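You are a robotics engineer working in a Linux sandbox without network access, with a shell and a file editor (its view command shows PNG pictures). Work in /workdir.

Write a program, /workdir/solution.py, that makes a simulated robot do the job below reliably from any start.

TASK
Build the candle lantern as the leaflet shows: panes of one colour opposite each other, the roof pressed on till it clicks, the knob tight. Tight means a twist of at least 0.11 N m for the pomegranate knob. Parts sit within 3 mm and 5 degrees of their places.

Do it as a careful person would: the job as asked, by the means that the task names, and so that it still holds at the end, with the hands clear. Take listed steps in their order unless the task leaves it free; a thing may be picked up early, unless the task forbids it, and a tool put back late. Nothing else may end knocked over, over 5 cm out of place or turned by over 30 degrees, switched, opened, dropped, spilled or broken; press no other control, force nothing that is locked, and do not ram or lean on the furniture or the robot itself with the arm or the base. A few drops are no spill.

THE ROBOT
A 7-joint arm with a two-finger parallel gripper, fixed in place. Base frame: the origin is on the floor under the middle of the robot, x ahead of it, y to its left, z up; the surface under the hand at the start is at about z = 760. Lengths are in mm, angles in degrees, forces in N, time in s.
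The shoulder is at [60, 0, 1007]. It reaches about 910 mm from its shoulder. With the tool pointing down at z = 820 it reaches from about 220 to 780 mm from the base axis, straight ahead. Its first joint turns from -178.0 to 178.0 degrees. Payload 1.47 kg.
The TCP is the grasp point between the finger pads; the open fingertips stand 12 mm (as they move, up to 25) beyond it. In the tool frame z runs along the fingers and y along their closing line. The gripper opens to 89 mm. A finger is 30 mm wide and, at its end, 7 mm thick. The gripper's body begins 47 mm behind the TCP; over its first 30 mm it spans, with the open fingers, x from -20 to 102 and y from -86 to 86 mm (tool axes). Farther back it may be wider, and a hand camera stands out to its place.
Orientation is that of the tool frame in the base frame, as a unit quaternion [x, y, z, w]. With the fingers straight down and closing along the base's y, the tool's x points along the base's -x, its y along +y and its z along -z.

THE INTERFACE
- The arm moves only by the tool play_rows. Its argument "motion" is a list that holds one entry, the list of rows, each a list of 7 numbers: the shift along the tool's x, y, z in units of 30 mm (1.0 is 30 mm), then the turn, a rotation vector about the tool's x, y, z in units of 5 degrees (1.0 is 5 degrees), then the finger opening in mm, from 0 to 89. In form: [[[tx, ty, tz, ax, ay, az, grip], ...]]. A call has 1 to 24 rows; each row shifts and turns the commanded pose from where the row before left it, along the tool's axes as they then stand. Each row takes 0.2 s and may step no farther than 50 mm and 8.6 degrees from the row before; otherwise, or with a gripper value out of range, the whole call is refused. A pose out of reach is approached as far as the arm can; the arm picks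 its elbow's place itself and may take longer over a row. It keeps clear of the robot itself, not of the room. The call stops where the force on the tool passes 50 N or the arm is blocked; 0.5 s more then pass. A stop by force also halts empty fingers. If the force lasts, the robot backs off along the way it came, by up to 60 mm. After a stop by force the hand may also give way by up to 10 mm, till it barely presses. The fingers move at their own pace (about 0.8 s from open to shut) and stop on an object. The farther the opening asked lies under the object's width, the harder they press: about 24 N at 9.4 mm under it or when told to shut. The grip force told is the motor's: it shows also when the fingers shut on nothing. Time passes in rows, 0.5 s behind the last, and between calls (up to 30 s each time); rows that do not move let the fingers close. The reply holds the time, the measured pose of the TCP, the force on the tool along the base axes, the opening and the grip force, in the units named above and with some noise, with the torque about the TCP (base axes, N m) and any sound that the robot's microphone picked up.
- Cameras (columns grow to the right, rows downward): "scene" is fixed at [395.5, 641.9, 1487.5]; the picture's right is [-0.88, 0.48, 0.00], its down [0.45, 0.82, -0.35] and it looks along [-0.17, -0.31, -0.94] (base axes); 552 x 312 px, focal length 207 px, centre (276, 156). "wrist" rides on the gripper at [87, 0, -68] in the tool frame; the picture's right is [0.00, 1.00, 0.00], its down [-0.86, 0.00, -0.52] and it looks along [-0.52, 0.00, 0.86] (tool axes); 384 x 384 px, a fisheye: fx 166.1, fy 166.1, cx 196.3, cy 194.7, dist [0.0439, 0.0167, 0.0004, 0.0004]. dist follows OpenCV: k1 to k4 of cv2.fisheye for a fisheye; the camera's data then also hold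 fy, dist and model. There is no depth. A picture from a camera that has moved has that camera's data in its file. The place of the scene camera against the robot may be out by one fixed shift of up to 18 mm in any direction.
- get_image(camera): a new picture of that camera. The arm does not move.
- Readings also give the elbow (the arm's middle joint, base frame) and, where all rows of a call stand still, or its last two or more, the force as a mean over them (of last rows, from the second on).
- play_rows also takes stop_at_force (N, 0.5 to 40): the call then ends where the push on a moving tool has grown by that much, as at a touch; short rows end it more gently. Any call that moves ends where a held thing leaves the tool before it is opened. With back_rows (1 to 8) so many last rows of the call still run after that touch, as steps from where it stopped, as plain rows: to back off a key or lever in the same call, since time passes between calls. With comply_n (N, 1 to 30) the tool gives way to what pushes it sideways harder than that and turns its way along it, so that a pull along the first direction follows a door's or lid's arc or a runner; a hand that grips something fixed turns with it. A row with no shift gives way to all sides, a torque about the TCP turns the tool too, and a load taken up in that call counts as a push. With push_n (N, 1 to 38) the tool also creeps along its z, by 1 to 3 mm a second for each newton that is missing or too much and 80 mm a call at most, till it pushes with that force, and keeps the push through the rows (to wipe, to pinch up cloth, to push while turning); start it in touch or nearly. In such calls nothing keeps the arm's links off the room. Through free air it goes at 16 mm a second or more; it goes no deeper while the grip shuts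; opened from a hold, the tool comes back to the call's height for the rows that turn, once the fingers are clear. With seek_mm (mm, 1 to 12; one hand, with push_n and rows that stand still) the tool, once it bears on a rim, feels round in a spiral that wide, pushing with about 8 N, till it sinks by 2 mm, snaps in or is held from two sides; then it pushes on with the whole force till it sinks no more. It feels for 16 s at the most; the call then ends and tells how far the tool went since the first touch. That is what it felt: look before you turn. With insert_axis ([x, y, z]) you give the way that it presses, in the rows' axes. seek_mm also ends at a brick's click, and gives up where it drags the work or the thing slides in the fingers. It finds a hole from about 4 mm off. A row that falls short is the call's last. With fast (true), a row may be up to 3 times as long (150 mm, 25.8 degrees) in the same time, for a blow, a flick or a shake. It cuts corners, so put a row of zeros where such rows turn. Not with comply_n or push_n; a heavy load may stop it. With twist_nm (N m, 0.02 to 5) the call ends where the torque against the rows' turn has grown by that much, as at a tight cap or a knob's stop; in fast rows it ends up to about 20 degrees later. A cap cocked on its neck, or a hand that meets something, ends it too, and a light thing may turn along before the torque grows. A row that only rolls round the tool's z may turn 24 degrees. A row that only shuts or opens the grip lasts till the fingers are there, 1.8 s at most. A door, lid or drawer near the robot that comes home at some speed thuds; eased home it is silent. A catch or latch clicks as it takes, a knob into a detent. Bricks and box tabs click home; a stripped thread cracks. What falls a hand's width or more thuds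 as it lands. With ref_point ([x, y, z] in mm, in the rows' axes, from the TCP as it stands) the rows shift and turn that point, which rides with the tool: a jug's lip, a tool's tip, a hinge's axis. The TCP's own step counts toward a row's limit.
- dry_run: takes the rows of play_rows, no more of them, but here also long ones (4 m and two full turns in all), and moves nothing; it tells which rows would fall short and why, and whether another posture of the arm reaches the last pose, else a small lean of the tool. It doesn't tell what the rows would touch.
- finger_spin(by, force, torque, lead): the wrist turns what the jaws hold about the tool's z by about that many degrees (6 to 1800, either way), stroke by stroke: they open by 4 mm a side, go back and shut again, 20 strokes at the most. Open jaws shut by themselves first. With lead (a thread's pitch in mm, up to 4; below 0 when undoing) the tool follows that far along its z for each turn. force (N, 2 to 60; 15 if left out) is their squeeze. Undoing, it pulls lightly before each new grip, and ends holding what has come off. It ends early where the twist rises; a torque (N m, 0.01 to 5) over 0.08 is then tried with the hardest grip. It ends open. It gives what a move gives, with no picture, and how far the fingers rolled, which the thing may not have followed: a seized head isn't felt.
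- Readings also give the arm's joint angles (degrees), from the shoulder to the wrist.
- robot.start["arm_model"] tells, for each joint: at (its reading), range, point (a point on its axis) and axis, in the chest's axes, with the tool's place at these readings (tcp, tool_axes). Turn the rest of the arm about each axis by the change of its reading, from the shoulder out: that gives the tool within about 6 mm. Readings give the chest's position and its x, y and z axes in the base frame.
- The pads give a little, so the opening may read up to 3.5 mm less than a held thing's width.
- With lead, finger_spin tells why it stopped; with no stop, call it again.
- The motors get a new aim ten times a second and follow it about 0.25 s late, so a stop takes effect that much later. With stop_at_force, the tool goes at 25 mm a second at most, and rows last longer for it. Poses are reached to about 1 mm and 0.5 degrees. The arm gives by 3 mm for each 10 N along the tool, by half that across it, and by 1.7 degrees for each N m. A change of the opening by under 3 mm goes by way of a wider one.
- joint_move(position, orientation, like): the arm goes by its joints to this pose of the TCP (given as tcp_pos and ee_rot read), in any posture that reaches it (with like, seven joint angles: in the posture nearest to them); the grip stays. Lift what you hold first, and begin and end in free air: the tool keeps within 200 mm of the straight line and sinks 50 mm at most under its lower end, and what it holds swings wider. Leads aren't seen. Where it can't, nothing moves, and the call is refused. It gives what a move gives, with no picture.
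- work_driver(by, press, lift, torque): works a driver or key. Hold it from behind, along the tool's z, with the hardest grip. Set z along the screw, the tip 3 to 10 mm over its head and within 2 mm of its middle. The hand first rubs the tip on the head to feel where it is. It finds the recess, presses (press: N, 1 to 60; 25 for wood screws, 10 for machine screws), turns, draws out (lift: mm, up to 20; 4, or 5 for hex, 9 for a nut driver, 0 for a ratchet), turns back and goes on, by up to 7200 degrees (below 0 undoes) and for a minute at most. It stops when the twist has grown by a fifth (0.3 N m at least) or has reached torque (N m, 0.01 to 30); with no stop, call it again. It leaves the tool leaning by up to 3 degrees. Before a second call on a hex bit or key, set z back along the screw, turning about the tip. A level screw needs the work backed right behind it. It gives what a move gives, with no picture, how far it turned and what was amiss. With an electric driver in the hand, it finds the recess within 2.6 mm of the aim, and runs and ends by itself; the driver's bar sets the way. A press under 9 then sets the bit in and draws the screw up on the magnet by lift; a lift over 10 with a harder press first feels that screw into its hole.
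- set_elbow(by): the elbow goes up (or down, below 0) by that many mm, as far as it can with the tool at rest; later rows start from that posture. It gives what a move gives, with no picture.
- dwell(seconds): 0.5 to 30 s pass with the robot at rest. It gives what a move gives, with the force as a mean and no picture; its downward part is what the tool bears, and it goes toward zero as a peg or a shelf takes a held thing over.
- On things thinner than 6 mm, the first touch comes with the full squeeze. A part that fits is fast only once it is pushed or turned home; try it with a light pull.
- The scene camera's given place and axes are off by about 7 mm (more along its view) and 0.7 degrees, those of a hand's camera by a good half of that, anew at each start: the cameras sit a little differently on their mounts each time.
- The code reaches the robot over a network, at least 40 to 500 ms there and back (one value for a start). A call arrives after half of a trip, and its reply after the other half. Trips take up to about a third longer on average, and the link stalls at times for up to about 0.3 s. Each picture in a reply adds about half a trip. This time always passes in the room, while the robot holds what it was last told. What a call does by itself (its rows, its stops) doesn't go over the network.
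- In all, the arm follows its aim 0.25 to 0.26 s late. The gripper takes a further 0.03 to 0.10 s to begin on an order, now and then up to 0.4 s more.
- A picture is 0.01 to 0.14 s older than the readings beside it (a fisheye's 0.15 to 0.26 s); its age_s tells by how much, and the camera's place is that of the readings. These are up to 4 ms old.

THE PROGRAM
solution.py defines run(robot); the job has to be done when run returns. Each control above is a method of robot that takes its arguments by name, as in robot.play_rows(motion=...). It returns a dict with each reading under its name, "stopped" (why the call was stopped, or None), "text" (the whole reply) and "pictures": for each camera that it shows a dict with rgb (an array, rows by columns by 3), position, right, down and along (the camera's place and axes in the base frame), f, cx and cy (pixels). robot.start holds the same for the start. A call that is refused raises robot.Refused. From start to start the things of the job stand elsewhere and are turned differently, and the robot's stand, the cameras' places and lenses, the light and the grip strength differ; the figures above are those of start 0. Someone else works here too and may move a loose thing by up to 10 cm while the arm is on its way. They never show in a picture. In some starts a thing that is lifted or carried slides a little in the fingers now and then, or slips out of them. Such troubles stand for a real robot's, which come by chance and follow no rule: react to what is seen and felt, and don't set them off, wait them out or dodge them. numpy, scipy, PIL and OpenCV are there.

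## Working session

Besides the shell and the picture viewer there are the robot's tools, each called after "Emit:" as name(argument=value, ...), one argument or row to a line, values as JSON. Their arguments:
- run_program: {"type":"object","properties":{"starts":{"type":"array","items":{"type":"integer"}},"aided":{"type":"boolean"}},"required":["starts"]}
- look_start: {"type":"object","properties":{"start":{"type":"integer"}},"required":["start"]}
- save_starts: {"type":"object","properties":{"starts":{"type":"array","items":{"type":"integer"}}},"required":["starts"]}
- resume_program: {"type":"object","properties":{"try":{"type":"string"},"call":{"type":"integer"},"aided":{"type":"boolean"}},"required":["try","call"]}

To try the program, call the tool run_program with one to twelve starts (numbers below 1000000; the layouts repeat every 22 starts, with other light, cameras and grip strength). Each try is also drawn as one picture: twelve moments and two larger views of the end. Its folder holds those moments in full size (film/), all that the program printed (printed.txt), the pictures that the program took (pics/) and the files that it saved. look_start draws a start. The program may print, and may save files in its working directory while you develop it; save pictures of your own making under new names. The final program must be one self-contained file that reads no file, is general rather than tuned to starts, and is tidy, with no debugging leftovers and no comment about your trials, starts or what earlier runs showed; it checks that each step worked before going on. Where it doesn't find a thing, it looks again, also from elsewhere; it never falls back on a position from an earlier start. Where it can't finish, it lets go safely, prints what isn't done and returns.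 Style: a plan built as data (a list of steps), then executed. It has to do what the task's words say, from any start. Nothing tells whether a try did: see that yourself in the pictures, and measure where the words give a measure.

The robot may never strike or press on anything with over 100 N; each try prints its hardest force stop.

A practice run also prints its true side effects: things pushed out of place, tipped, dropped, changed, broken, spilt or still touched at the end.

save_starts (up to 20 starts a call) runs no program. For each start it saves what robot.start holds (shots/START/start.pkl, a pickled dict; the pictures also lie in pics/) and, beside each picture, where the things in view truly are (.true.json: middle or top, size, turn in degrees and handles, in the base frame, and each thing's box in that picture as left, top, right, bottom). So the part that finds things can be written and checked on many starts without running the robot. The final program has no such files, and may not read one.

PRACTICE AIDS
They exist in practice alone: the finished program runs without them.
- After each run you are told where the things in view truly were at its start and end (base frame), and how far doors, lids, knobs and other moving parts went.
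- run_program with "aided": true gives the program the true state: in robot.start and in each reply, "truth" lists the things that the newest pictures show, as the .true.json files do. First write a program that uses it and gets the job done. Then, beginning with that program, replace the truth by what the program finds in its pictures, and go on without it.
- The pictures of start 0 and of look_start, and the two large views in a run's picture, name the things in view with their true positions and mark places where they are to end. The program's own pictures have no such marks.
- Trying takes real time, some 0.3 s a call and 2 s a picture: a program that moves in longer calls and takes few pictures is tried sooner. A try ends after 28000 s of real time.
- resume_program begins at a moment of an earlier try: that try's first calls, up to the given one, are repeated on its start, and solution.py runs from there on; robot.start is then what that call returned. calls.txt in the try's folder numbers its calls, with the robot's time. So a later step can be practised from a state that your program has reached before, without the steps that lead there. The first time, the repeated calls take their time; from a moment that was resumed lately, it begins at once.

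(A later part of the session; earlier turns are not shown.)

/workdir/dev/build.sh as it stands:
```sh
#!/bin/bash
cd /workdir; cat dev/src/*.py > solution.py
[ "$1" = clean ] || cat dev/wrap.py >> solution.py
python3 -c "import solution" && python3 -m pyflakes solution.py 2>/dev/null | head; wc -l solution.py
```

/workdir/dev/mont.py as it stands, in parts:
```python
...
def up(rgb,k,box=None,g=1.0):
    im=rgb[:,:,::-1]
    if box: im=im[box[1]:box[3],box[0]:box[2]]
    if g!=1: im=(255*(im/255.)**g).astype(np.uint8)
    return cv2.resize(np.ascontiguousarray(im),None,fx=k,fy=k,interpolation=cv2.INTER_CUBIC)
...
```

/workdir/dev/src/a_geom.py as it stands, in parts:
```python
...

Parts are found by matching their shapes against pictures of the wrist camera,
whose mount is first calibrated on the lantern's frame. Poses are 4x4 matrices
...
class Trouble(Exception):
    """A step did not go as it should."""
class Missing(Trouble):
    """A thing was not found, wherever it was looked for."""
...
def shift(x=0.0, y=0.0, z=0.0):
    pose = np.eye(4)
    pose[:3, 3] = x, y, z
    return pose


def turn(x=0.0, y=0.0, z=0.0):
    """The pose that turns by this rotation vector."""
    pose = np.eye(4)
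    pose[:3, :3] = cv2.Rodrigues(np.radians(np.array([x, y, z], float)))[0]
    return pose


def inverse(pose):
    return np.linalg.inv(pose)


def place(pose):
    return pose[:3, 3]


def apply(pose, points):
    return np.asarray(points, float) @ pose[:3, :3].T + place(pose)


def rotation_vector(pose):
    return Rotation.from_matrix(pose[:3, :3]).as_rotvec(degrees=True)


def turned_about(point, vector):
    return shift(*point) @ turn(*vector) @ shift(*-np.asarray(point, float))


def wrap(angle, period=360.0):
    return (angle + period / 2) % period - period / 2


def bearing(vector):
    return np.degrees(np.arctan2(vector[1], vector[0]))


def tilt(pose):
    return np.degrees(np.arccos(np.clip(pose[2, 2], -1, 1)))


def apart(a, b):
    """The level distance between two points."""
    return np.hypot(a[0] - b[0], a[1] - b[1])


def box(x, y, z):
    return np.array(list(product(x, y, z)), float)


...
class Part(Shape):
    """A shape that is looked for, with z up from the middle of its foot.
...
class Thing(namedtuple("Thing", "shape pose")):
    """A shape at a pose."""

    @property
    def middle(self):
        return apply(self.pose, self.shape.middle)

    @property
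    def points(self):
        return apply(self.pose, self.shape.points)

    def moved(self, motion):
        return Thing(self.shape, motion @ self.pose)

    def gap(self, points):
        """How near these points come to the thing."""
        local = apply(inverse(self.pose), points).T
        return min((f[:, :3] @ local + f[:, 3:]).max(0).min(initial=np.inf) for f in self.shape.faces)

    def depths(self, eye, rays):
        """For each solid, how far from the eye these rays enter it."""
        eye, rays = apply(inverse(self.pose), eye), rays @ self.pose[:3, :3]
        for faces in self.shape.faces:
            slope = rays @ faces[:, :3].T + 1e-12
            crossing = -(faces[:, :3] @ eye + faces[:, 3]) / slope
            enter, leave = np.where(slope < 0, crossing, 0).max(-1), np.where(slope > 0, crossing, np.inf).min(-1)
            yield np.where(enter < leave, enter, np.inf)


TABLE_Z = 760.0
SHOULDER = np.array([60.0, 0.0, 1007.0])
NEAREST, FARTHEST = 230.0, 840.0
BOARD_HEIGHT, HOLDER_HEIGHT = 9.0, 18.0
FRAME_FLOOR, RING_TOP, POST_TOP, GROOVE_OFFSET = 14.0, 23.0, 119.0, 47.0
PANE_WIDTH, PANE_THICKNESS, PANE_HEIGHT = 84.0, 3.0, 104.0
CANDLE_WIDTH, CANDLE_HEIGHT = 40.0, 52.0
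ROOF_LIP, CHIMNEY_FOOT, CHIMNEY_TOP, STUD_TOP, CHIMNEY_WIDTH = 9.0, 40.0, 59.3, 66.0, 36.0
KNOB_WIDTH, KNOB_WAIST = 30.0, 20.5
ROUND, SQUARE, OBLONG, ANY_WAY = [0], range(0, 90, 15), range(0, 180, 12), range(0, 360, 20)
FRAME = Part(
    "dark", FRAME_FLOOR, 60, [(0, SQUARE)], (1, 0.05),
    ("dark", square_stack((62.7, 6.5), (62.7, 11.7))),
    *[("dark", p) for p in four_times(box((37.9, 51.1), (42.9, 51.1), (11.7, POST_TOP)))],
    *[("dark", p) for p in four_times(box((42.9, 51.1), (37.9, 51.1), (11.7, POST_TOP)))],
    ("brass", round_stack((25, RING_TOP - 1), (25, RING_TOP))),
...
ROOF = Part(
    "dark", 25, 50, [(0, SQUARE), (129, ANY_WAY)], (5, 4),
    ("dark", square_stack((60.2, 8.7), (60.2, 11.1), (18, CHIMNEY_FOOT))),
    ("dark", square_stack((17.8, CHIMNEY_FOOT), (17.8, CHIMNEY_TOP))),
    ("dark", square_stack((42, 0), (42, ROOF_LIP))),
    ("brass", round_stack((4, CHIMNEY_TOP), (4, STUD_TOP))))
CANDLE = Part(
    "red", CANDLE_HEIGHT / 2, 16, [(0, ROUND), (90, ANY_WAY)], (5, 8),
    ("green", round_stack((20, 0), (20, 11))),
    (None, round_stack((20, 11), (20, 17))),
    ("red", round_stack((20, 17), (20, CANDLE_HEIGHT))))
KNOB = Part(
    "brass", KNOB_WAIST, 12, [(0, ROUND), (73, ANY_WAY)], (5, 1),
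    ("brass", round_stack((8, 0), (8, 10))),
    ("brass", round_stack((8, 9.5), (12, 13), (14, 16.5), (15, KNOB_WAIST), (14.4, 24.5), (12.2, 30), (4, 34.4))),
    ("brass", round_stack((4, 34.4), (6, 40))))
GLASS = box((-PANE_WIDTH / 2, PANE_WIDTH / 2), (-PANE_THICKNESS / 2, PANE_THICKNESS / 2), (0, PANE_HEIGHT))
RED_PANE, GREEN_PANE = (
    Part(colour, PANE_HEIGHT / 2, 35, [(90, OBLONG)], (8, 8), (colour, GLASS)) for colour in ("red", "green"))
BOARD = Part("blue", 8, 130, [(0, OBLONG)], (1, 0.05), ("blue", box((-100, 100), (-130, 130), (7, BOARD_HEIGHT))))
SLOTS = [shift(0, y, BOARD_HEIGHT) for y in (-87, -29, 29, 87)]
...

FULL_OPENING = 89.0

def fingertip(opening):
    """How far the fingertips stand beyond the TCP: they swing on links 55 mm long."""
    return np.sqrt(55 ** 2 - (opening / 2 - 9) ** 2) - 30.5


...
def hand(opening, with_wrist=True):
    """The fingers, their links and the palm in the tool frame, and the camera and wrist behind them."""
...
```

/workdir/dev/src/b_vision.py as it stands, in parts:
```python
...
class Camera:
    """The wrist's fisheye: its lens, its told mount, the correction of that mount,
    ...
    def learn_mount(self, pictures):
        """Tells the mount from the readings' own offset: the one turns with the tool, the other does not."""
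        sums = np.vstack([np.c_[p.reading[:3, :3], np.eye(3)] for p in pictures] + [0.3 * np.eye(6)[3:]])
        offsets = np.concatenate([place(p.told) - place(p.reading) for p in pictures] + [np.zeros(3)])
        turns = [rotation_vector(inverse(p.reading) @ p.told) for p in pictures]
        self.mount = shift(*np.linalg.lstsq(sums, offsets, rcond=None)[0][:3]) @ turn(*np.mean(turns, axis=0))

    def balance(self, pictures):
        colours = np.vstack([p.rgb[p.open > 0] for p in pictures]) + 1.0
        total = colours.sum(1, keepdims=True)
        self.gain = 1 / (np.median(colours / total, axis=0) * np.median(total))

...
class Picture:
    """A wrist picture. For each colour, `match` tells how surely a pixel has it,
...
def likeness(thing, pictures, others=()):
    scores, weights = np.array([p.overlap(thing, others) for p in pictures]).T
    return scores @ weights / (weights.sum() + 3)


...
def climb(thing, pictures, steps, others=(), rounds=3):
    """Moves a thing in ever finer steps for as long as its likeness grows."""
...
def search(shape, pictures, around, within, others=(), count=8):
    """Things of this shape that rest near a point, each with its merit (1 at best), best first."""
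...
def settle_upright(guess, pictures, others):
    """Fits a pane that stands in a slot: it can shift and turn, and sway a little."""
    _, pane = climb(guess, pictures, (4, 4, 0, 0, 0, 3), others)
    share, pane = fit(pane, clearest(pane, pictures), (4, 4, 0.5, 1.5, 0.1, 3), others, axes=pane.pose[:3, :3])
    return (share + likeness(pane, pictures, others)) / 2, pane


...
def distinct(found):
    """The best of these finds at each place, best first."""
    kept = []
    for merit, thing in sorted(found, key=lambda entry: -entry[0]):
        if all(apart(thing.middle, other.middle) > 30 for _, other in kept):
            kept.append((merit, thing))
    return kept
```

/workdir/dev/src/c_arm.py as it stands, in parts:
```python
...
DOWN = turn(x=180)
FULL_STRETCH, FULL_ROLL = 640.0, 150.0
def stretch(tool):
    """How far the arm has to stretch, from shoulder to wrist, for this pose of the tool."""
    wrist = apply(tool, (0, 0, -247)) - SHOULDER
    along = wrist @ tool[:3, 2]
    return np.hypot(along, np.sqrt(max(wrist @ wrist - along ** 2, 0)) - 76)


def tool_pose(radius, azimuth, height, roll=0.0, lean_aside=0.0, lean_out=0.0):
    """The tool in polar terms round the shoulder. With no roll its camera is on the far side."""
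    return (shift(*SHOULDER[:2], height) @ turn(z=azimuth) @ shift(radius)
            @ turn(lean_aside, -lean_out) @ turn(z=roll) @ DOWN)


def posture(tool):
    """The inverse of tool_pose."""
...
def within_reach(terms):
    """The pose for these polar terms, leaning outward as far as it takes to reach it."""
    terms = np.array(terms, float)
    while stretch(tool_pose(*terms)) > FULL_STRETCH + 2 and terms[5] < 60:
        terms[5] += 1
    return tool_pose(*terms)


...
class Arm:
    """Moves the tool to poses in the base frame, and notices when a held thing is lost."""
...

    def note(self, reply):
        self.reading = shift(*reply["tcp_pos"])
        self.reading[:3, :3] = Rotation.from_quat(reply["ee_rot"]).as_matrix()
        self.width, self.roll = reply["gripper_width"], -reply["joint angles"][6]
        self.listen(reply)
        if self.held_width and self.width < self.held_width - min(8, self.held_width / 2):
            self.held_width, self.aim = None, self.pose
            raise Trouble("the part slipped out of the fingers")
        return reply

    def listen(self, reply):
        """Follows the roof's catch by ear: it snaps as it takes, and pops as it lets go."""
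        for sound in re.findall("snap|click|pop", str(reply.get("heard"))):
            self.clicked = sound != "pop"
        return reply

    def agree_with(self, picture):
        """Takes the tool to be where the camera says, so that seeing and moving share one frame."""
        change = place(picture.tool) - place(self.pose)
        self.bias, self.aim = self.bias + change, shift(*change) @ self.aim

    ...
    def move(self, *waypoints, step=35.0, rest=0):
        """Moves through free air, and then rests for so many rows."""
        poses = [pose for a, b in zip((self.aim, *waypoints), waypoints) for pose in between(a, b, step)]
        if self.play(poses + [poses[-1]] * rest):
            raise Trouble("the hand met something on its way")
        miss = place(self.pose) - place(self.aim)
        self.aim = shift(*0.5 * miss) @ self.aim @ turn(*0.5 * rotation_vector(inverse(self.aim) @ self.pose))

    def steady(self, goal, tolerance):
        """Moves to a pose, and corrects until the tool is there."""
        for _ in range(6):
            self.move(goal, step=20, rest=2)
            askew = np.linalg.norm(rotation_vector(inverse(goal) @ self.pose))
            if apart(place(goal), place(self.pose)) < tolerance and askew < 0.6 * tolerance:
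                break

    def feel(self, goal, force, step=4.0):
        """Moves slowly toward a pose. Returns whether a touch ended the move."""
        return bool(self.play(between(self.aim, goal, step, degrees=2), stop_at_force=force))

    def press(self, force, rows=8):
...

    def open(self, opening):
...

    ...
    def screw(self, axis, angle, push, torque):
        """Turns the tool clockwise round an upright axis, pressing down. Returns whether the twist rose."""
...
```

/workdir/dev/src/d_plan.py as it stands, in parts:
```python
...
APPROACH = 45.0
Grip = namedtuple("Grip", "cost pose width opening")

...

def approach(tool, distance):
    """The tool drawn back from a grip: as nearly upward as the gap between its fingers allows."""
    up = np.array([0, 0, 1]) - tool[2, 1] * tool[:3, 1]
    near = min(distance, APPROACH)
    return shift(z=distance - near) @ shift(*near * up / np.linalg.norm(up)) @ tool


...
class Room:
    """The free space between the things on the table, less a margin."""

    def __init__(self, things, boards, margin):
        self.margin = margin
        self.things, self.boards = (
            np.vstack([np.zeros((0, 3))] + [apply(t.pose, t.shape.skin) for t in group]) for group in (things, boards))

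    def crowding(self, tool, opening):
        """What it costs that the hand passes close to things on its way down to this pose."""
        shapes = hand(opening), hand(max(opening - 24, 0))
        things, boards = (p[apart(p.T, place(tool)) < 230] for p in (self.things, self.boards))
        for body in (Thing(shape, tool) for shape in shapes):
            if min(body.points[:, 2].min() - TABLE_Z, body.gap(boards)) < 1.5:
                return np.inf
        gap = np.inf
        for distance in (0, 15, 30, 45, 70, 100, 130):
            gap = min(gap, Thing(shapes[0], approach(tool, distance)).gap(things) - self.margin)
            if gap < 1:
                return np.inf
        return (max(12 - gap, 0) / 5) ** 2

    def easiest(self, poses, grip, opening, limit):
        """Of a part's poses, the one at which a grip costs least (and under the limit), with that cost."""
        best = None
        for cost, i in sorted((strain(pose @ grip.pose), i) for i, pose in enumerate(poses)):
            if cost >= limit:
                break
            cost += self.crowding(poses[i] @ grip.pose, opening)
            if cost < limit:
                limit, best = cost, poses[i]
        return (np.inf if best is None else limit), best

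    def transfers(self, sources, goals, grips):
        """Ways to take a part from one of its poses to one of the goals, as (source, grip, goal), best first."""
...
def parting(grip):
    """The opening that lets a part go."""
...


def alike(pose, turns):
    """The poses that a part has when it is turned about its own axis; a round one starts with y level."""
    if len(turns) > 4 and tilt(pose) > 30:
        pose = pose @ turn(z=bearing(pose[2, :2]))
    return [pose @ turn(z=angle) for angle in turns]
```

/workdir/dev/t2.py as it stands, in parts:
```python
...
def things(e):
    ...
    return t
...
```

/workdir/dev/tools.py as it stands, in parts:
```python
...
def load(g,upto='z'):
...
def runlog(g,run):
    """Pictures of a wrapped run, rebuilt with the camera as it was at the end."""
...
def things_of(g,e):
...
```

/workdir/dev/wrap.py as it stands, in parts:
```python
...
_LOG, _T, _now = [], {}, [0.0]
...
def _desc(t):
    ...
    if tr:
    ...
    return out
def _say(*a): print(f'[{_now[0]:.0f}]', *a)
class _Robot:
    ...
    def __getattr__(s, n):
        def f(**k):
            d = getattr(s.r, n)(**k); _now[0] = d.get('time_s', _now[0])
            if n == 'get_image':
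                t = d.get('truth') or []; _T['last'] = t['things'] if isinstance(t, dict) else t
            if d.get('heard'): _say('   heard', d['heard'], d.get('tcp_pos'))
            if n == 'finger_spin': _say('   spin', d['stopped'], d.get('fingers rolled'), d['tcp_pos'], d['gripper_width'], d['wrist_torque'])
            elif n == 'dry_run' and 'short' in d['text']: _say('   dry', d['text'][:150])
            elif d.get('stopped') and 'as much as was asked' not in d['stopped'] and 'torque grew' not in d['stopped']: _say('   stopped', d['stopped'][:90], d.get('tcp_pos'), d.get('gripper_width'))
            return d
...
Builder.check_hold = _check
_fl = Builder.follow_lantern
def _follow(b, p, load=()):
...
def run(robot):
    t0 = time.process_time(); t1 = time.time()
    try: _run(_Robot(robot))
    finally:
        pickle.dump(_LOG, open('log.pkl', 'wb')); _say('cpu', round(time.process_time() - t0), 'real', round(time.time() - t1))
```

View /tmp/a.png

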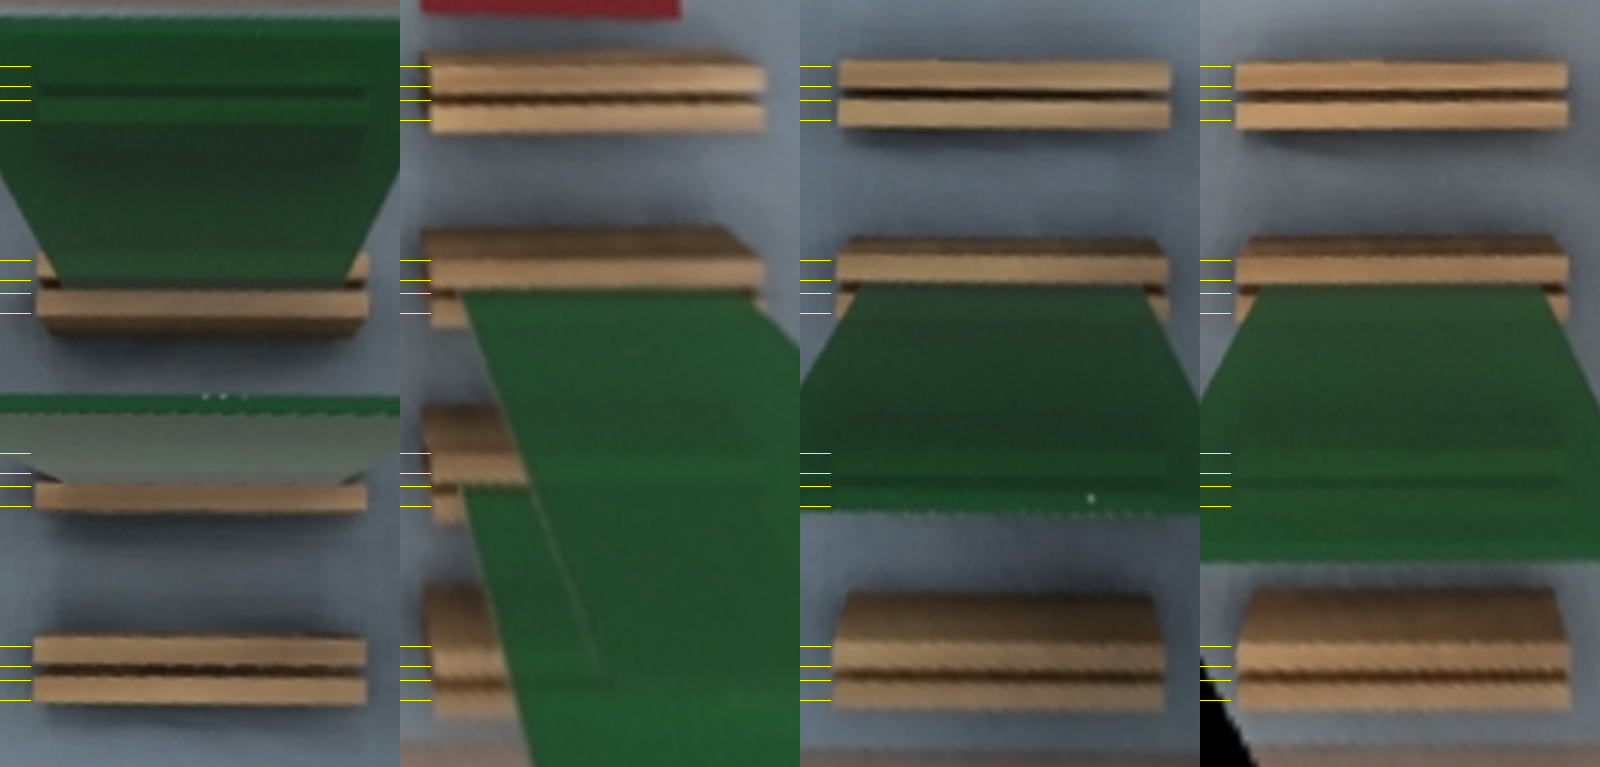

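```bash
cd /workdir && python3 - <<'E'
def sub(s,a,b,n=1):
    assert s.count(a)>=1,a
    assert n==0 or s.count(a)==n,(a,s.count(a))
    return s.replace(a,b)
def cut(s,a,b,new):
    i=s.index(a); j=s.index(b,i) if b else len(s)
    return s[:i]+new+s[j:]
p='dev/src/a_geom.py'; s=open(p).read()
s=cut(s,'BOARD = Part(','FULL_OPENING =','''PANES = (RED_PANE, GREEN_PANE)
BOARD = Part("blue", 8, 130, [(0, OBLONG)], (1, 0.05), ("blue", box((-100, 100), (-130, 130), (7, BOARD_HEIGHT))))
SLOT_PITCH = 58.0
SLOTS = [shift(0, k * SLOT_PITCH, BOARD_HEIGHT) for k in (-1.5, -0.5, 0.5, 1.5)]
HOLDERS = Part(
    "brass", HOLDER_HEIGHT, 130, [], None,
    *[("brass", apply(slot, box((-50, 50), (-10, 10), (0, HOLDER_HEIGHT)))) for slot in SLOTS])
RACK = Part(
    "blue", 8, 130, [(0, OBLONG)], (1, 0.05), ("blue", BOARD.points),
    *[(None, holder) for holder in HOLDERS.solids], *[(None, apply(slot, GLASS)) for slot in SLOTS])

''')
s=sub(s,'''    def moved(self, motion):''','''    @property
    def skin(self):
        return apply(self.pose, self.shape.skin)

    def moved(self, motion):''')
open(p,'w').write(s)

p='dev/src/c_arm.py'; s=open(p).read()
s=sub(s,'''        self.width, self.roll = reply["gripper_width"], -reply["joint angles"][6]
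''','''        self.width, self.joints = reply["gripper_width"], reply["joint angles"]
''')
s=sub(s,'''    def note(self, reply):''','''    @property
    def roll(self):
        return -self.joints[6]

    def note(self, reply):''')
s=sub(s,'''    def steady(self''','''    def raise_elbow(self):
        """Brings the elbow back up if it has swung to the side."""
        if abs(self.joints[2]) > 30:
            self.note(self.robot.set_elbow(by=300))

    def steady(self''')
open(p,'w').write(s)

p='dev/src/d_plan.py'; s=open(p).read()
s=cut(s,'Grip = namedtuple','def approach(','''Grip = namedtuple("Grip", "cost pose width opening clearance")


def grip_at(height, depth, width, opening, slant=0.0, aside=0.0, along=0.0, across=0.0, cost=0.0, clearance=1.5):
    """A grip in a part's frame. The fingers close along its y axis, turned by `across`, round the point
    (`along`, 0, `height`). They slant from its z axis, their tips reach `depth` beyond that point,
    and they stay `clearance` above what the part rests on."""
    pose = shift(along, 0, height) @ turn(z=across) @ turn(y=slant) @ DOWN @ shift(aside, 0, depth - fingertip(width))
    return Grip(cost, pose, width, opening, clearance)


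def fitting(part, grips):
    """Those of the grips in which the hand meets the part only with its pads."""
    return [grip for grip in grips if Thing(hand(grip.width + 2), grip.pose).gap(part.skin) > 0.5]


''')
s=cut(s,'    def __init__(self, things, boards, margin):','    def easiest(','''    def __init__(self, things, boards, margin):
        self.points = np.vstack([np.zeros((0, 3))] + [thing.skin for thing in things])
        self.boards, self.margin = list(boards), margin

    def headroom(self, points):
        """How high the lowest of these points is above the table and the boards."""
        points = points[points[:, 2] < TABLE_Z + 2 * BOARD_HEIGHT]
        over_board = np.zeros(len(points), bool)
        for board in self.boards:
            over_board |= (abs(apply(inverse(board.pose), points)) < BOARD.points.max(0) + (1, 1, 99)).all(1)
        return (points[:, 2] - TABLE_Z - BOARD_HEIGHT * over_board).min(initial=np.inf)

    def crowding(self, tool, grip, opening):
        """What it costs that the hand passes close to things on its way down to this pose."""
        if self.headroom(Thing(hand(grip.width), tool).skin) < grip.clearance:
            return np.inf
        if self.headroom(Thing(hand(opening), tool).skin) < grip.clearance:
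            return np.inf
        points, gap = self.points[apart(self.points.T, place(tool)) < 280], np.inf
        for distance in (0, 15, 30, 45, 70, 100, 130):
            gap = min(gap, Thing(hand(opening), approach(tool, distance)).gap(points) - self.margin)
            if gap < 1:
                return np.inf
        return (max(12 - gap, 0) / 5) ** 2

''')
s=sub(s,'self.crowding(poses[i] @ grip.pose, opening)','self.crowding(poses[i] @ grip.pose, grip, opening)')
s=cut(s,'def alike(',None,'''def alike(thing, turns):
    """The poses in which a part would look the same. A round one that lies starts with its y axis level."""
    pose = thing.pose
    if len(turns) > 4 and lies(thing):
        pose = pose @ turn(z=bearing(pose[2, :2]))
    poses = [pose @ turn(z=angle) for angle in turns]
    if thing.shape in PANES and lies(thing):
        poses += [pose @ shift(z=PANE_HEIGHT) @ turn(x=180) for pose in poses]
    return poses


def lies(thing):
    return tilt(thing.pose) > 30
''')
open(p,'w').write(s)
E
cat > dev/src/e_job.py <<'E'


# ---------------------------------------------------------------- the plan

# A seat's `mouth` lies that high above it. Where a part catches on the mouth, the `nudges` are tried.
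# It goes in tipped by `tip` about its y axis, and is turned upright once it is in.
Entry = namedtuple("Entry", "mouth nudges tip")

# Each step sets a `part` on its `seat` on a `base`. The part looks alike at its `turns` about its axis,
# and the fingers fit its seat at the `seat_turns`. `grips` bring it there; `regrips` stand it up first.
Step = namedtuple("Step", "name part base seat entry turns seat_turns grips regrips")

ANY_TURN, QUARTERS, HALVES = range(0, 360, 15), range(0, 360, 90), (0, 180)
ALL_ROUND = [(0, 0)] + [apply(turn(z=a), (r, 0, 0))[:2] for r in (1.5, 3) for a in (0, 180, 90, 270)]
SLANTS = range(-125, 126, 5)

RING = Entry(RING_TOP - FRAME_FLOOR, ALL_ROUND, 0)
GROOVES = Entry(POST_TOP - FRAME_FLOOR, [(0, 0), (1.2, 0), (-1.2, 0), (2.5, 0), (-2.5, 0), (0, 2.5), (0, -2.5),
                                         (4, 0), (-4, 0), (5.5, 0), (-5.5, 0)], 0)
POSTS = Entry(ROOF_LIP, ALL_ROUND, 0)
STUD = Entry(STUD_TOP - CHIMNEY_TOP, [(0, 0)], 0)
SLOT = Entry(HOLDER_HEIGHT, [(0, sign * k * 0.6) for k in (0, 1, 2, 3, 0.5, 1.5, 2.5, 4, 5, 6) for sign in (1, -1)], 4)

CANDLE_GRIPS = [
    grip_at(CANDLE_HEIGHT, depth, CANDLE_WIDTH, opening, cost=(34 - depth) / 8 + (64 - opening) / 8)
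    for depth in (34, 22) for opening in (64, 52)]
CANDLE_REGRIPS = [
    grip_at(height, depth, CANDLE_WIDTH, 60, slant, cost=(14 - depth) / 4 + abs(height - 30) / 8)
    for slant in SLANTS for depth in (14, 10, 7) for height in (30, 17, 40)]
PANE_GRIPS = [
    grip_at(PANE_HEIGHT - 14 + higher, 20, PANE_THICKNESS, 26, slant, along=along, cost=(along / 15) ** 2 + higher / 4)
    for slant in range(-50, 51, 5) for along in (0, -10, 10, -20, 20) for higher in (0, 6)]
PANE_REGRIPS = [
    grip_at(PANE_HEIGHT - 30, 10, PANE_WIDTH, FULL_OPENING, slant, across=90) for slant in range(-50, 51, 10)] + [
    grip_at(height, (beyond - 15 * np.cos(np.radians(slant))) / abs(np.sin(np.radians(slant))), PANE_WIDTH,
            FULL_OPENING, slant, across=90, cost=(14 - beyond) / 3 + abs(height - 56) / 8, clearance=clearance)
    for slant in (-90, -75, -65, -60, -50, 50, 60, 65, 75, 90) for height in (56, 70, 44)
    for beyond, clearance in ((14, 1.5), (8, 1.5), (4, -4))]
ROOF_GRIP = grip_at(CHIMNEY_FOOT, -2.5, CHIMNEY_WIDTH, 56)
ROOF_REGRIPS = fitting(ROOF, [
    grip_at(height, depth, CHIMNEY_WIDTH, 50, slant, cost=(height - 50 + 16 - depth) / 6)
    for slant in SLANTS for depth in (16, 8, 0) for height in (50, 54, 58)] + [
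    grip_at(0, 6, 84, FULL_OPENING, slant, cost=2) for slant in (170, 180, 190)])
KNOB_GRIPS = [
    grip_at(KNOB_WAIST, depth, KNOB_WIDTH, opening, cost=(16 - depth) / 3 + (52 - opening) / 8)
    for depth in (16, 8) for opening in (52, 42)]
KNOB_REGRIPS = [
    grip_at(KNOB_WAIST, depth, KNOB_WIDTH, 50, slant, aside, cost=(11 - depth) / 2 + abs(aside) / 8)
    for slant in SLANTS for depth in (11, 8, 6) for aside in (0, -4, 4)]
TURNING_GRIP = grip_at(KNOB_WAIST, 9, KNOB_WIDTH, ROOF_GRIP.opening)


def pane_step(name, part, side):
    seat = turn(z=side) @ shift(0, GROOVE_OFFSET, FRAME_FLOOR)
    return Step(name, part, "frame", seat, GROOVES, HALVES, HALVES, PANE_GRIPS, PANE_REGRIPS)


PLAN = [
    Step("candle", CANDLE, "frame", shift(z=FRAME_FLOOR), RING, ANY_TURN, QUARTERS, CANDLE_GRIPS, CANDLE_REGRIPS),
    pane_step("first red pane", RED_PANE, 0),
    pane_step("second red pane", RED_PANE, 180),
    pane_step("first green pane", GREEN_PANE, 90),
    pane_step("second green pane", GREEN_PANE, 270),
    Step("roof", ROOF, "frame", shift(z=POST_TOP - ROOF_LIP), POSTS, QUARTERS, QUARTERS, [ROOF_GRIP], ROOF_REGRIPS),
    Step("knob", KNOB, "roof", shift(z=CHIMNEY_TOP), STUD, ANY_TURN, ANY_TURN, KNOB_GRIPS, KNOB_REGRIPS),
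]

ATTEMPTS = 8
KNOB_PUSH, KNOB_TORQUE, KNOB_PITCH, STROKE, STROKES = 4, 0.18, 1.1, 192, 14
LIKELY, SURE = 0.35, 0.6
LOWEST_FLIGHT = TABLE_Z + 130
SURVEYS = [(430, (-22, 14, 50, 86)), (520, (-40, -4, 32, 68, 104))]


# ------------------------------------------------------------- the builder

def wound_back(knob, grip):
    """The knob's pose turned about its axis so that the wrist has a whole stroke before it."""
    return knob @ turn(z=STROKE / 2 - posture(knob @ grip.pose)[3])


class Builder:
    """Keeps track of where things are, and carries out the steps."""

    def __init__(self, robot):
        self.robot = robot
        self.arm = Arm(robot)
        self.camera = Camera(robot.start["pictures"]["wrist"], self.arm.reading)
        self.things = {}
        self.boards = {}
        self.built = ["frame"]
        self.lantern_top = TABLE_Z + POST_TOP
        self.held = None
        self.taken_from = None
        self.lost_at = {}
        self.knob_tight = False
        self.margin = 0

    def others(self, name, around=None):
        """The known things apart from this one; with a point, only those near it."""
        return [thing for key, thing in self.things.items()
                if key != name and (around is None or apart(thing.middle, around) < 260)]

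    def seat(self, step):
        return self.things[step.base].pose @ step.seat

    # ---- moving about

    def flight_height(self, way, opening):
        """The lowest height at which the hand and its load clear everything along these polar terms."""
        tools = [within_reach(terms) for terms in way]
        tops = [self.lantern_top if name == "frame" else thing.points[:, 2].max()
                for name, thing in self.things.items() if min(apart(thing.middle, place(t)) for t in tools) < 220]
        level = max([LOWEST_FLIGHT] + [top + (28 if self.held else 14) for top in tops])
        body = np.vstack([hand(round(opening)).points] + ([self.held.points] if self.held else []))
        return level - min((body @ tool[2, :3]).min() for tool in tools)

    def travel(self, goal, opening=None):
        """Goes up, over and down to a pose."""
        arm = self.arm
        arm.raise_elbow()
        start, end = posture(arm.aim), posture(goal)
        start[3] = arm.roll + wrap(start[3] - arm.roll)
        narrowest = arm.width if opening is None else min(arm.width, opening)
        height = self.flight_height(np.linspace(start, end, 12), narrowest)
        rise, fall = start.copy(), end.copy()
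        rise[2], fall[2] = max(start[2], height), max(end[2], height)
        for a, b in ((start, rise), (rise, fall), (fall, end)):
            if a is rise and opening is not None:
                arm.opening = opening
            size = np.linalg.norm((b - a) * (1, np.radians(b[0]), 1, 5, 5, 5))
            if size > 2 or a is rise:
                step = 25.0 if self.held else 35.0
                arm.move(*map(within_reach, np.linspace(a, b, int(size / step * 1.2) + 2)[1:]), step=step)

    # ---- looking

    def look(self):
        """A picture, taken once the arm has come to rest."""
        arm = self.arm
        arm.note(self.robot.dwell(seconds=0.5))
        data = arm.listen(self.robot.get_image(camera="wrist"))["pictures"]["wrist"]
        picture = Picture(self.camera, data, arm.reading, arm.width)
        arm.agree_with(picture)
        return picture

    def look_from(self, views):
        """Pictures from these poses of the empty hand, each drawn in until the arm reaches it."""
        views = [posture(view) for view in views]
        first, last = (abs(terms - posture(self.arm.pose))[[1, 3]].sum() for terms in (views[0], views[-1]))
        pictures = []
        for terms in views if first <= last else views[::-1]:
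            terms[0] = max(terms[0], NEAREST + 20)
            terms[2] = max(terms[2], self.flight_height([terms], FULL_OPENING) + 1)
            while stretch(tool_pose(*terms)) > FULL_STRETCH:
                terms[0] -= 5
            self.travel(tool_pose(*terms), FULL_OPENING)
            pictures.append(self.look())
        return pictures

    def survey(self, radius, azimuths):
        return self.look_from([tool_pose(radius, azimuth, TABLE_Z + 340, lean_out=20) for azimuth in azimuths])

    def look_over(self, point, height):
        radius, azimuth = posture(shift(*point))[:2]
        return self.look_from([tool_pose(radius, azimuth, height, roll) for roll in (-60, 60)])

    def look_closely(self, thing):
        """Two pictures from just above a thing. A standing pane is seen from both its faces."""
        if thing.shape not in PANES or lies(thing):
            return self.look_over(thing.middle, LOWEST_FLIGHT)
        over = shift(*thing.middle[:2], LOWEST_FLIGHT) @ turn(z=bearing(thing.pose[:3, 0]))
        tool = min((over @ turn(z=a) @ DOWN for a in HALVES), key=lambda pose: abs(posture(pose)[3]))
        return self.look_from([tool @ shift(-self.camera.mount[0, 3], side) for side in (-80, 80)])

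    def calibrate(self, frame, survey):
        """Looks at the frame from several sides, and fits both its pose and the camera's mount."""
        over = shift(*frame.middle[:2], TABLE_Z) @ turn(z=bearing(frame.pose[:3, 0]))
        over = min((over @ turn(z=a) for a in QUARTERS), key=lambda pose: abs(posture(pose @ DOWN)[3]))
        pictures = self.look_from([
            over @ shift(z=height) @ turn(z=roll) @ DOWN @ shift(-back) @ turn(y=lean)
            for height, roll, back, lean in ((145, -90, 60, 0), (250, 0, 0, 0), (170, 0, 0, 20), (145, 90, 20, 0))])
        self.camera.learn_mount(survey + pictures)
        self.camera.correction = np.eye(4)
        _, frame = climb(Thing(FRAME, over), pictures, (16, 16, 0, 0, 0, 8), rounds=4)
        return fit(frame, pictures, (10, 10, 0.4, 0.05, 0.05, 5), mount_spread=(4, 4, 4, 0.5, 0.5, 0.5))

    def find_frame(self):
        """Finds the frame, and notes where the other things seem to be."""
        for radius, azimuths in SURVEYS + SURVEYS[:1]:
            survey = self.survey(radius, azimuths)
            self.camera.balance(survey)
            for _, guess in distinct(search(FRAME, survey, SHOULDER, FARTHEST))[:2]:
                for _, near in search(FRAME, self.look_over(guess.middle, TABLE_Z + 250), guess.middle, 130)[:1]:
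                    share, frame = self.calibrate(near, survey)
                    if share > SURE:
                        self.things["frame"] = frame
                        self.take_stock(survey)
                        return
        raise Trouble("the frame is nowhere to be seen")

    def take_stock(self, pictures):
        """Notes the likeliest place of the rack, of each part and of the spare board."""
        self.find_rack(pictures)
        for step in PLAN:
            for thing in self.guesses(step, pictures, SHOULDER, FARTHEST)[:1]:
                self.things[step.name] = thing
        for merit, board in search(BOARD, pictures, SHOULDER, FARTHEST, self.others(None)):
            if merit > SURE and all(apart(board.middle, known.middle) > 190 for known in self.boards.values()):
                self.boards["spare"] = board

    def find_rack(self, pictures):
        """Notes the rack, if the pictures show a board with panes in its slots."""
        def filling(rack):
            return sum(max(likeness(Thing(pane, rack.pose @ slot), pictures) for pane in PANES) for slot in SLOTS)

        racks = [entry for entry in search(RACK, pictures, SHOULDER, FARTHEST) if filling(entry[1]) > 0.15]
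        racks += [settle(Thing(RACK, rack.pose @ shift(0, step)), pictures)
                  for _, rack in racks[:2] for step in (-SLOT_PITCH, 0, SLOT_PITCH)]
        merit, rack = max(racks, key=lambda entry: entry[0] + filling(entry[1]) / 4, default=(0, None))
        if merit > SURE:
            self.note_rack(rack.pose)

    def note_rack(self, pose):
        self.things["rack"], self.boards["rack"] = Thing(HOLDERS, pose), Thing(BOARD, pose)

    def slots(self):
        """The poses of panes in the rack's slots, nearest first."""
        poses = [self.things["rack"].pose @ slot for slot in SLOTS if "rack" in self.things]
        return sorted(poses, key=lambda pose: apart(place(pose), SHOULDER))

    def is_vacant(self, step, thing):
        """Whether no other known part takes up the place of this one."""
        others = self.others(step.name, thing.middle)
        return all(np.linalg.norm(thing.middle - other.middle) > 40 for other in others if other.shape is step.part)

    def guesses(self, step, pictures, around, within):
        """What pictures from afar show that may be this step's part, best first."""
        others = self.others(step.name)
        slotted = [Thing(step.part, slot) for slot in self.slots() if step.part in PANES]
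        slotted = [pane for pane in slotted if self.is_vacant(step, pane) and likeness(pane, pictures, others) > 0.08]
        return slotted + [thing for _, thing in self.matches(step, pictures, around, within)]

    def matches(self, step, pictures, around, within):
        """What the pictures show near a point that may be this step's part, with its merit, best first."""
        part, others = step.part, self.others(step.name, None if within > 300 else around)
        found = [(merit - 0.15 * (part in PANES), thing)
                 for merit, thing in search(part, pictures, around, within, others, count=8 if within > 300 else 3)
                 if thing.gap(self.things["frame"].skin) > -4]
        if step.base in self.built and apart(place(self.seat(step)), around) < within + 30:
            for lift in (0,) if part in PANES else (0, step.entry.mouth):
                found.append(settle(Thing(part, shift(z=lift) @ self.seat(step)), pictures, others, nimble=False))
        for guess in [Thing(part, slot) for slot in self.slots() if part in PANES]:
            if apart(guess.middle, around) < within and likeness(guess, pictures, others) > 0.05:
                found.append(settle_upright(guess, pictures, others))
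        return distinct([(merit, thing) for merit, thing in found if merit > LIKELY and self.is_vacant(step, thing)])

    def whereabouts(self, step):
        """Places to look for a part: where it was last, and then what ever wider searches turn up."""
        known = self.things.pop(step.name, None)
        if known:
            yield known
        last = known.middle if known else self.lost_at.get(step.name)
        for sweep in ([None] if last is not None else []) + SURVEYS:
            self.things.pop(step.name, None)
            pictures = self.survey(*sweep) if sweep else self.look_over(last, TABLE_Z + 290)
            if step.part in PANES:
                self.find_rack(pictures)
            yield from self.guesses(step, pictures, *((SHOULDER, FARTHEST) if sweep else (last, 300)))[:2]

    def locate(self, step):
        """The part as seen from close by."""
        for guess in self.whereabouts(step):
            for _ in range(2):
                self.things[step.name] = guess
                pictures = self.look_closely(guess)
                self.follow_lantern(pictures)
                self.follow_rack(pictures)
                matches = self.matches(step, pictures, guess.middle, 130)
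                if not matches or matches[0][0] < SURE:
                    break
                thing = matches[0][1]
                if apart(thing.middle, guess.middle) < 30:
                    self.things[step.name] = thing
                    return thing
                guess = thing
        self.things.pop(step.name, None)
        raise Missing(f"the {step.name} is nowhere to be seen")

    def refit(self, name, pictures, load):
        """How a known thing has moved, if the pictures show it from close by and near its old place."""
        old = self.things.get(name)
        if old is None or min(apart(old.middle, place(p.told)) for p in pictures) > 220:
            return None
        share, new = fit(old, pictures, (3, 3, 0.2, 0.02, 0.02, 2), self.others(name, old.middle) + list(load))
        return new.pose @ inverse(old.pose) if share > 0.45 else None

    def follow_rack(self, pictures, load=()):
        motion = self.refit("rack", pictures, load)
        if motion is not None:
            self.note_rack(motion @ self.things["rack"].pose)

    def follow_lantern(self, pictures, load=()):
        """Updates the pose of what is built. Returns whether the pictures show it."""
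        motion = self.refit("roof" if "roof" in self.built else "frame", pictures, load)
        if motion is not None:
            self.shift_lantern(motion)
        return motion is not None

    def shift_lantern(self, motion):
        for name in self.built:
            self.things[name] = self.things[name].moved(motion)

    def find_lantern_again(self, *added):
        """Looks round its last place for what is built, both with and without the `added` things on it."""
        old = self.things["frame"]
        pictures = self.look_over(old.middle, TABLE_Z + 290)
        found = []
        for extra in {(), added}:
            pieces = [self.things[name] for name in self.built] + list(extra)
            whole = Part("dark", FRAME_FLOOR, 60, [(0, ANY_WAY)], FRAME.slack, *[
                (colour, apply(inverse(old.pose) @ piece.pose, solid))
                for piece in pieces for colour, solid in zip(piece.shape.colours, piece.shape.solids)])
            found += search(whole, pictures, old.middle, 160, count=4) + [settle(Thing(whole, old.pose), pictures)]
        merit, lantern = max(found, key=lambda entry: entry[0])
        if merit < LIKELY:
            raise Missing("the lantern is no longer to be seen")
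        half_turns = [lantern.pose @ turn(z=a) @ inverse(old.pose) for a in HALVES]
        self.shift_lantern(min(half_turns, key=lambda motion: abs(bearing(motion[:3, 0]))))
        self.follow_lantern(self.look_over(self.things["frame"].middle, LOWEST_FLIGHT))

    # ---- handling

    def room(self, step):
        return Room(self.others(step.name), self.boards.values(), self.margin)

    def choose(self, step, thing, goals, grips):
        """The best way to bring a thing to one of the goals that the arm can follow, or None."""
        self.arm.raise_elbow()
        for source, grip, goal in self.room(step).transfers(alike(thing, step.turns), goals, grips)[:8]:
            stations = [posture(pose) for pose in (self.arm.aim, source @ grip.pose, goal @ grip.pose)]
            way = [within_reach(terms) for a, b in zip(stations, stations[1:]) for terms in np.linspace(a, b, 8)[1:]]
            if self.arm.can_follow(way):
                return source, grip, goal
        return None

    def grasp(self, step, source, grip):
        arm, tool = self.arm, source @ grip.pose
        above = within_reach(posture(approach(tool, APPROACH)))
        self.travel(above, grip.opening)
        arm.steady(above, 0.5 if grip.opening - grip.width < 8 else 0.9)
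        arm.feel(approach(tool, 30), 6)
        arm.feel(tool, 6)
        if np.linalg.norm(place(arm.pose) - place(tool)) > 5:
            self.margin += 3
            raise Trouble(f"the hand met something above the {step.name}")
        arm.grip(grip.width)
        miss = inverse(arm.pose) @ tool
        slip = shift(miss[0, 3], 0, miss[2, 3]) @ turn(y=rotation_vector(miss)[1])
        self.held, self.taken_from = Thing(step.part, slip @ inverse(grip.pose)), (source, grip)
        del self.things[step.name]

    def take(self, step, source, grip):
        self.grasp(step, source, grip)
        self.arm.move(within_reach(posture(shift(z=28) @ self.arm.aim)), step=8)

    def check_hold(self, picture):
        """Measures how far the held part has slid. A pane that shows only its edge is left to touch."""
        tool, pane = picture.tool, self.held.shape in PANES
        if pane and abs(self.held.pose[1, 1]) > 0.5:
            return
        thing, others = self.held.moved(tool), self.others(None, place(tool))
        level = np.cross(tool[:3, 1], (0, 0, 1))
        level /= np.linalg.norm(level)
        axes = np.array([level, tool[:3, 1], np.cross(level, tool[:3, 1])]).T
        _, thing = climb(thing, [picture], (0, 0, 4, 0, 0, 0), others)
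        spread = (3, 0.3, 4, 0.3, 4, 0.5) if pane else (0.05 + (180 - tilt(tool)) / 20, 0.05, 4, 0.1, 0.5, 0.1)
        share, thing = fit(thing, [picture], spread, others, axes)
        if share > 0.4:
            self.held = thing.moved(inverse(tool))

    def tool_for(self, pose):
        """The pose of the tool that has the held part at this pose."""
        return pose @ inverse(self.held.pose)

    def release(self, step, pose, grip):
        self.arm.open(parting(grip))
        self.things[step.name], self.held = Thing(step.part, pose), None
        self.arm.move(within_reach(posture(approach(self.arm.aim, 40))), step=10)

    def set_down(self, step, goal, grip):
        """Lowers the held part until it stands, and lets it go."""
        in_slot = step.part in PANES and tilt(goal) < 30
        self.travel(within_reach(posture(shift(z=60 if in_slot else 40) @ self.tool_for(goal))))
        picture = self.look()
        self.check_hold(picture)
        if in_slot:
            self.follow_rack([picture], [self.held.moved(picture.tool)])
            goal = min((slot @ turn(z=a) for slot in self.slots() for a in HALVES),
                       key=lambda pose: abs(pose - goal).sum(), default=goal)
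            self.insert(step, goal, SLOT)
        else:
            self.arm.steady(shift(z=26) @ self.tool_for(goal), 0.6)
            self.arm.feel(shift(z=-6) @ self.tool_for(goal), 2.5, step=1.5)
        self.release(step, goal, grip)

    def free_places(self, step, thing):
        """Upright poses with room for the part: on a board or, if there is none, where it is."""
        points = box(np.linspace(-60, 60, 4), np.linspace(-90, 90, 5), (BOARD_HEIGHT,))
        places = [board.pose @ shift(*point) for board in self.boards.values() for point in points]
        space = 25 + np.hypot(*step.part.points[:, :2].T).max()
        places = [pose for pose in places if apart(place(pose), SHOULDER) < 660 and all(
            other.gap(apply(pose, [(0, 0, 10), (0, 0, 50)])) > space for other in self.others(step.name))]
        return places or [shift(*thing.middle[:2], thing.points[:, 2].min())]

    def rearrange(self, step, thing):
        """Stands a part up where it can be gripped for its seat; if it lies too awkwardly for that, lays it clear."""
        places = self.free_places(step, thing)
        turns = range(0, 360, 30)
        goals = [pose @ turn(z=a) for pose in places for a in turns]
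        if step.part in PANES:
            empty = [slot for slot in self.slots() if apart(place(slot), SHOULDER) < 690 and all(
                other.gap([apply(slot, step.part.middle)]) > 20 for other in self.things.values())]
            goals = [slot @ turn(z=a) for slot in empty for a in HALVES]
        way = self.choose(step, thing, goals, step.regrips)
        if way is None and lies(thing):
            way = self.choose(step, thing, self.handy_poses(step, thing, places), step.regrips)
        if way is None:
            raise Trouble(f"there is no way to grip the {step.name} as it lies")
        source, grip, goal = way
        self.take(step, source, grip)
        self.set_down(step, goal, grip)

    def handy_poses(self, step, thing, places):
        """Poses of a lying part at the roomiest of these places, with its top toward the robot."""
        lying = thing.moved(shift(*-thing.middle[:2], -thing.points[:, 2].min()))
        lying = lying.moved(turn(z=180 - bearing(lying.pose[:3, 2])))
        laid = [lying.moved(shift(*place(pose)) @ turn(z=bearing(place(pose) - SHOULDER) + a))
                for pose in places for a in (-40, 0, 40) if apart(place(pose), SHOULDER) > 420 or len(places) < 6]
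        points = self.room(step).points
        laid.sort(key=lambda t: -min(t.gap(points), t.moved(shift(*80 * t.pose[:3, 2])).gap(points)))
        return [pose for t in laid[:9] for pose in alike(t, step.turns)[::max(len(step.turns) // 4, 1)]]

    def insert(self, step, goal, entry):
        """Lowers the held part into its seat. Where it catches on the mouth, it tries a little to the side."""
        arm = self.arm
        start = entry.mouth + (26 if step.part in PANES else 8)
        for nudge in entry.nudges:
            tipped = self.tool_for(goal @ shift(*nudge) @ turned_about((PANE_WIDTH / 2, 0, 0), (0, entry.tip, 0)))
            arm.steady(shift(z=start) @ tipped, 0.45)
            touched = arm.feel(shift(z=entry.mouth - 8) @ tipped, 3, step=1.5)
            height = arm.pose[2, 3] - tipped[2, 3]
            if height < entry.mouth - 3 or entry is STUD:
                break
            start = height + 3
            arm.move(shift(z=3) @ arm.aim)
        else:
            raise Trouble(f"the {step.name} does not go into its seat")
        tool = self.tool_for(goal @ shift(*nudge))
        if step.part in PANES:
            arm.feel(shift(z=min(entry.mouth - 12, 20)) @ tool, 8)
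        if entry not in (POSTS, STUD):
            touched = arm.pose[2, 3] - tool[2, 3] < 40 and arm.feel(shift(z=-5) @ tool, 4, step=2)
        if not touched and entry is not POSTS:
            raise Trouble(f"the {step.name} did not come to rest in its seat")

    def mount(self, step, source, grip, goal):
        """Takes a part to its seat and fastens it there. Returns whether the lantern was still in its place."""
        on_base = inverse(self.things[step.base].pose) @ goal
        self.take(step, source, grip)
        view = posture(self.tool_for(goal) @ shift(-2.2 * step.part.core))
        view[2] = self.flight_height([view], grip.width) + 1
        self.travel(within_reach(view))
        picture = self.look()
        self.check_hold(picture)
        if not self.follow_lantern([picture], [self.held.moved(picture.tool)]):
            self.put_back(step)
            self.find_lantern_again()
            return False
        goal = self.things[step.base].pose @ on_base
        if step.part is KNOB:
            goal = wound_back(goal, grip)
        self.travel(shift(z=step.entry.mouth + 28) @ self.tool_for(goal))
        self.lantern_top = max(self.lantern_top, Thing(step.part, goal).points[:, 2].max() + 7)
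        self.insert(step, goal, step.entry)
        if step.part is ROOF:
            self.click_home()
        if step.part is KNOB:
            self.screw_tight(step, goal)
        self.release(step, goal, grip)
        return True

    def click_home(self):
        """Presses the held roof down until it clicks."""
        for force in (10, 18):
            self.arm.press(force)
            self.arm.press(2, rows=5)
            if self.arm.clicked:
                return
        raise Trouble("the roof does not click")

    def regrip(self, tool, grip):
        """Turns the open hand round the knob to this pose, and grips there."""
        arm = self.arm
        level = shift(z=max(arm.pose[2, 3] - tool[2, 3], 0)) @ tool
        arm.move(level @ turn(z=(posture(tool)[3] - posture(arm.aim)[3]) / 2), level, tool, step=10)
        arm.steady(tool, 0.5)
        arm.grip(grip.width)

    def click_again(self):
        """The thread can jerk the roof's catch open as it takes. Presses the roof home by its chimney."""
        tools = [self.things["roof"].pose @ turn(z=a) @ ROOF_GRIP.pose for a in QUARTERS]
        self.regrip(min(tools, key=lambda tool: abs(posture(tool)[3])), ROOF_GRIP)
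        self.click_home()
        self.arm.open(ROOF_GRIP.opening)
        self.arm.move(shift(z=36) @ self.arm.aim, step=10)

    def screw_tight(self, step, goal):
        """Turns the held knob down its stud, stroke by stroke, until two strokes running end at the full twist."""
        arm, stops = self.arm, 0
        self.things[step.name], self.held = Thing(KNOB, goal), None
        for stroke in range(1, STROKES + 1):
            arm.press(KNOB_PUSH, rows=4)
            stops = stops + 1 if arm.screw(place(goal), STROKE, KNOB_PUSH, KNOB_TORQUE) else 0
            if stops >= 2 and arm.clicked:
                self.knob_tight = True
                return
            arm.open(TURNING_GRIP.opening)
            if not arm.clicked:
                self.click_again()
            rise = max(STUD.mouth - stroke * KNOB_PITCH * STROKE / 360, 0)
            self.regrip(shift(z=rise) @ goal @ TURNING_GRIP.pose, TURNING_GRIP)
        raise Trouble("the knob turns but does not get tight")

    def put_back(self, step):
        self.set_down(step, *self.taken_from)

    def let_go(self, step):
        """Frees the hand after some trouble: what it holds goes back to where it came from."""
        if self.held and self.arm.held_width:
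            try:
                self.put_back(step)
            except Trouble as trouble:
                print(f"{step.name}: {trouble}")
        if self.held:
            self.lost_at[step.name] = place(self.arm.pose)
            self.held = None
        self.arm.open(min(self.arm.width + 12, FULL_OPENING))

    def is_seated(self, step, thing, slack=0.0):
        offset = inverse(self.seat(step)) @ thing.pose
        return apart(place(offset), (0, 0)) < 2.5 and -3 < offset[2, 3] < 3 + slack and tilt(offset) < 4

    def is_fast(self, step):
        """Whether the roof has clicked and the knob is tight, as far as this step calls for it."""
        return (step.part not in (ROOF, KNOB) or self.arm.clicked) and (step.part is not KNOB or self.knob_tight)

    def is_in_place(self, step):
        """Looks whether a part sits in its seat. If it doesn't seem to, the lantern may have been moved."""
        for again in (False, True):
            if again:
                self.find_lantern_again(self.things[step.name])
            self.things[step.name] = Thing(step.part, self.seat(step))
            pictures = self.look_closely(self.things[step.name])
            self.follow_lantern(pictures)
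            guess = Thing(step.part, self.seat(step))
            merit, thing = settle(guess, pictures, self.others(step.name, guess.middle), nimble=False)
            if merit > SURE and self.is_seated(step, thing):
                self.things[step.name] = thing
                return self.is_fast(step)
        return False

    def advance(self, step):
        """Finds a part and does the next thing that it needs. Returns whether it should now be in place."""
        thing = self.locate(step)
        if self.is_seated(step, thing) and self.is_fast(step):
            return True
        if step.part is KNOB and self.is_seated(step, thing, STUD.mouth):
            goal = wound_back(self.seat(step), TURNING_GRIP)
            self.grasp(step, shift(z=thing.pose[2, 3] - goal[2, 3]) @ goal, TURNING_GRIP)
            self.screw_tight(step, goal)
            self.release(step, goal, TURNING_GRIP)
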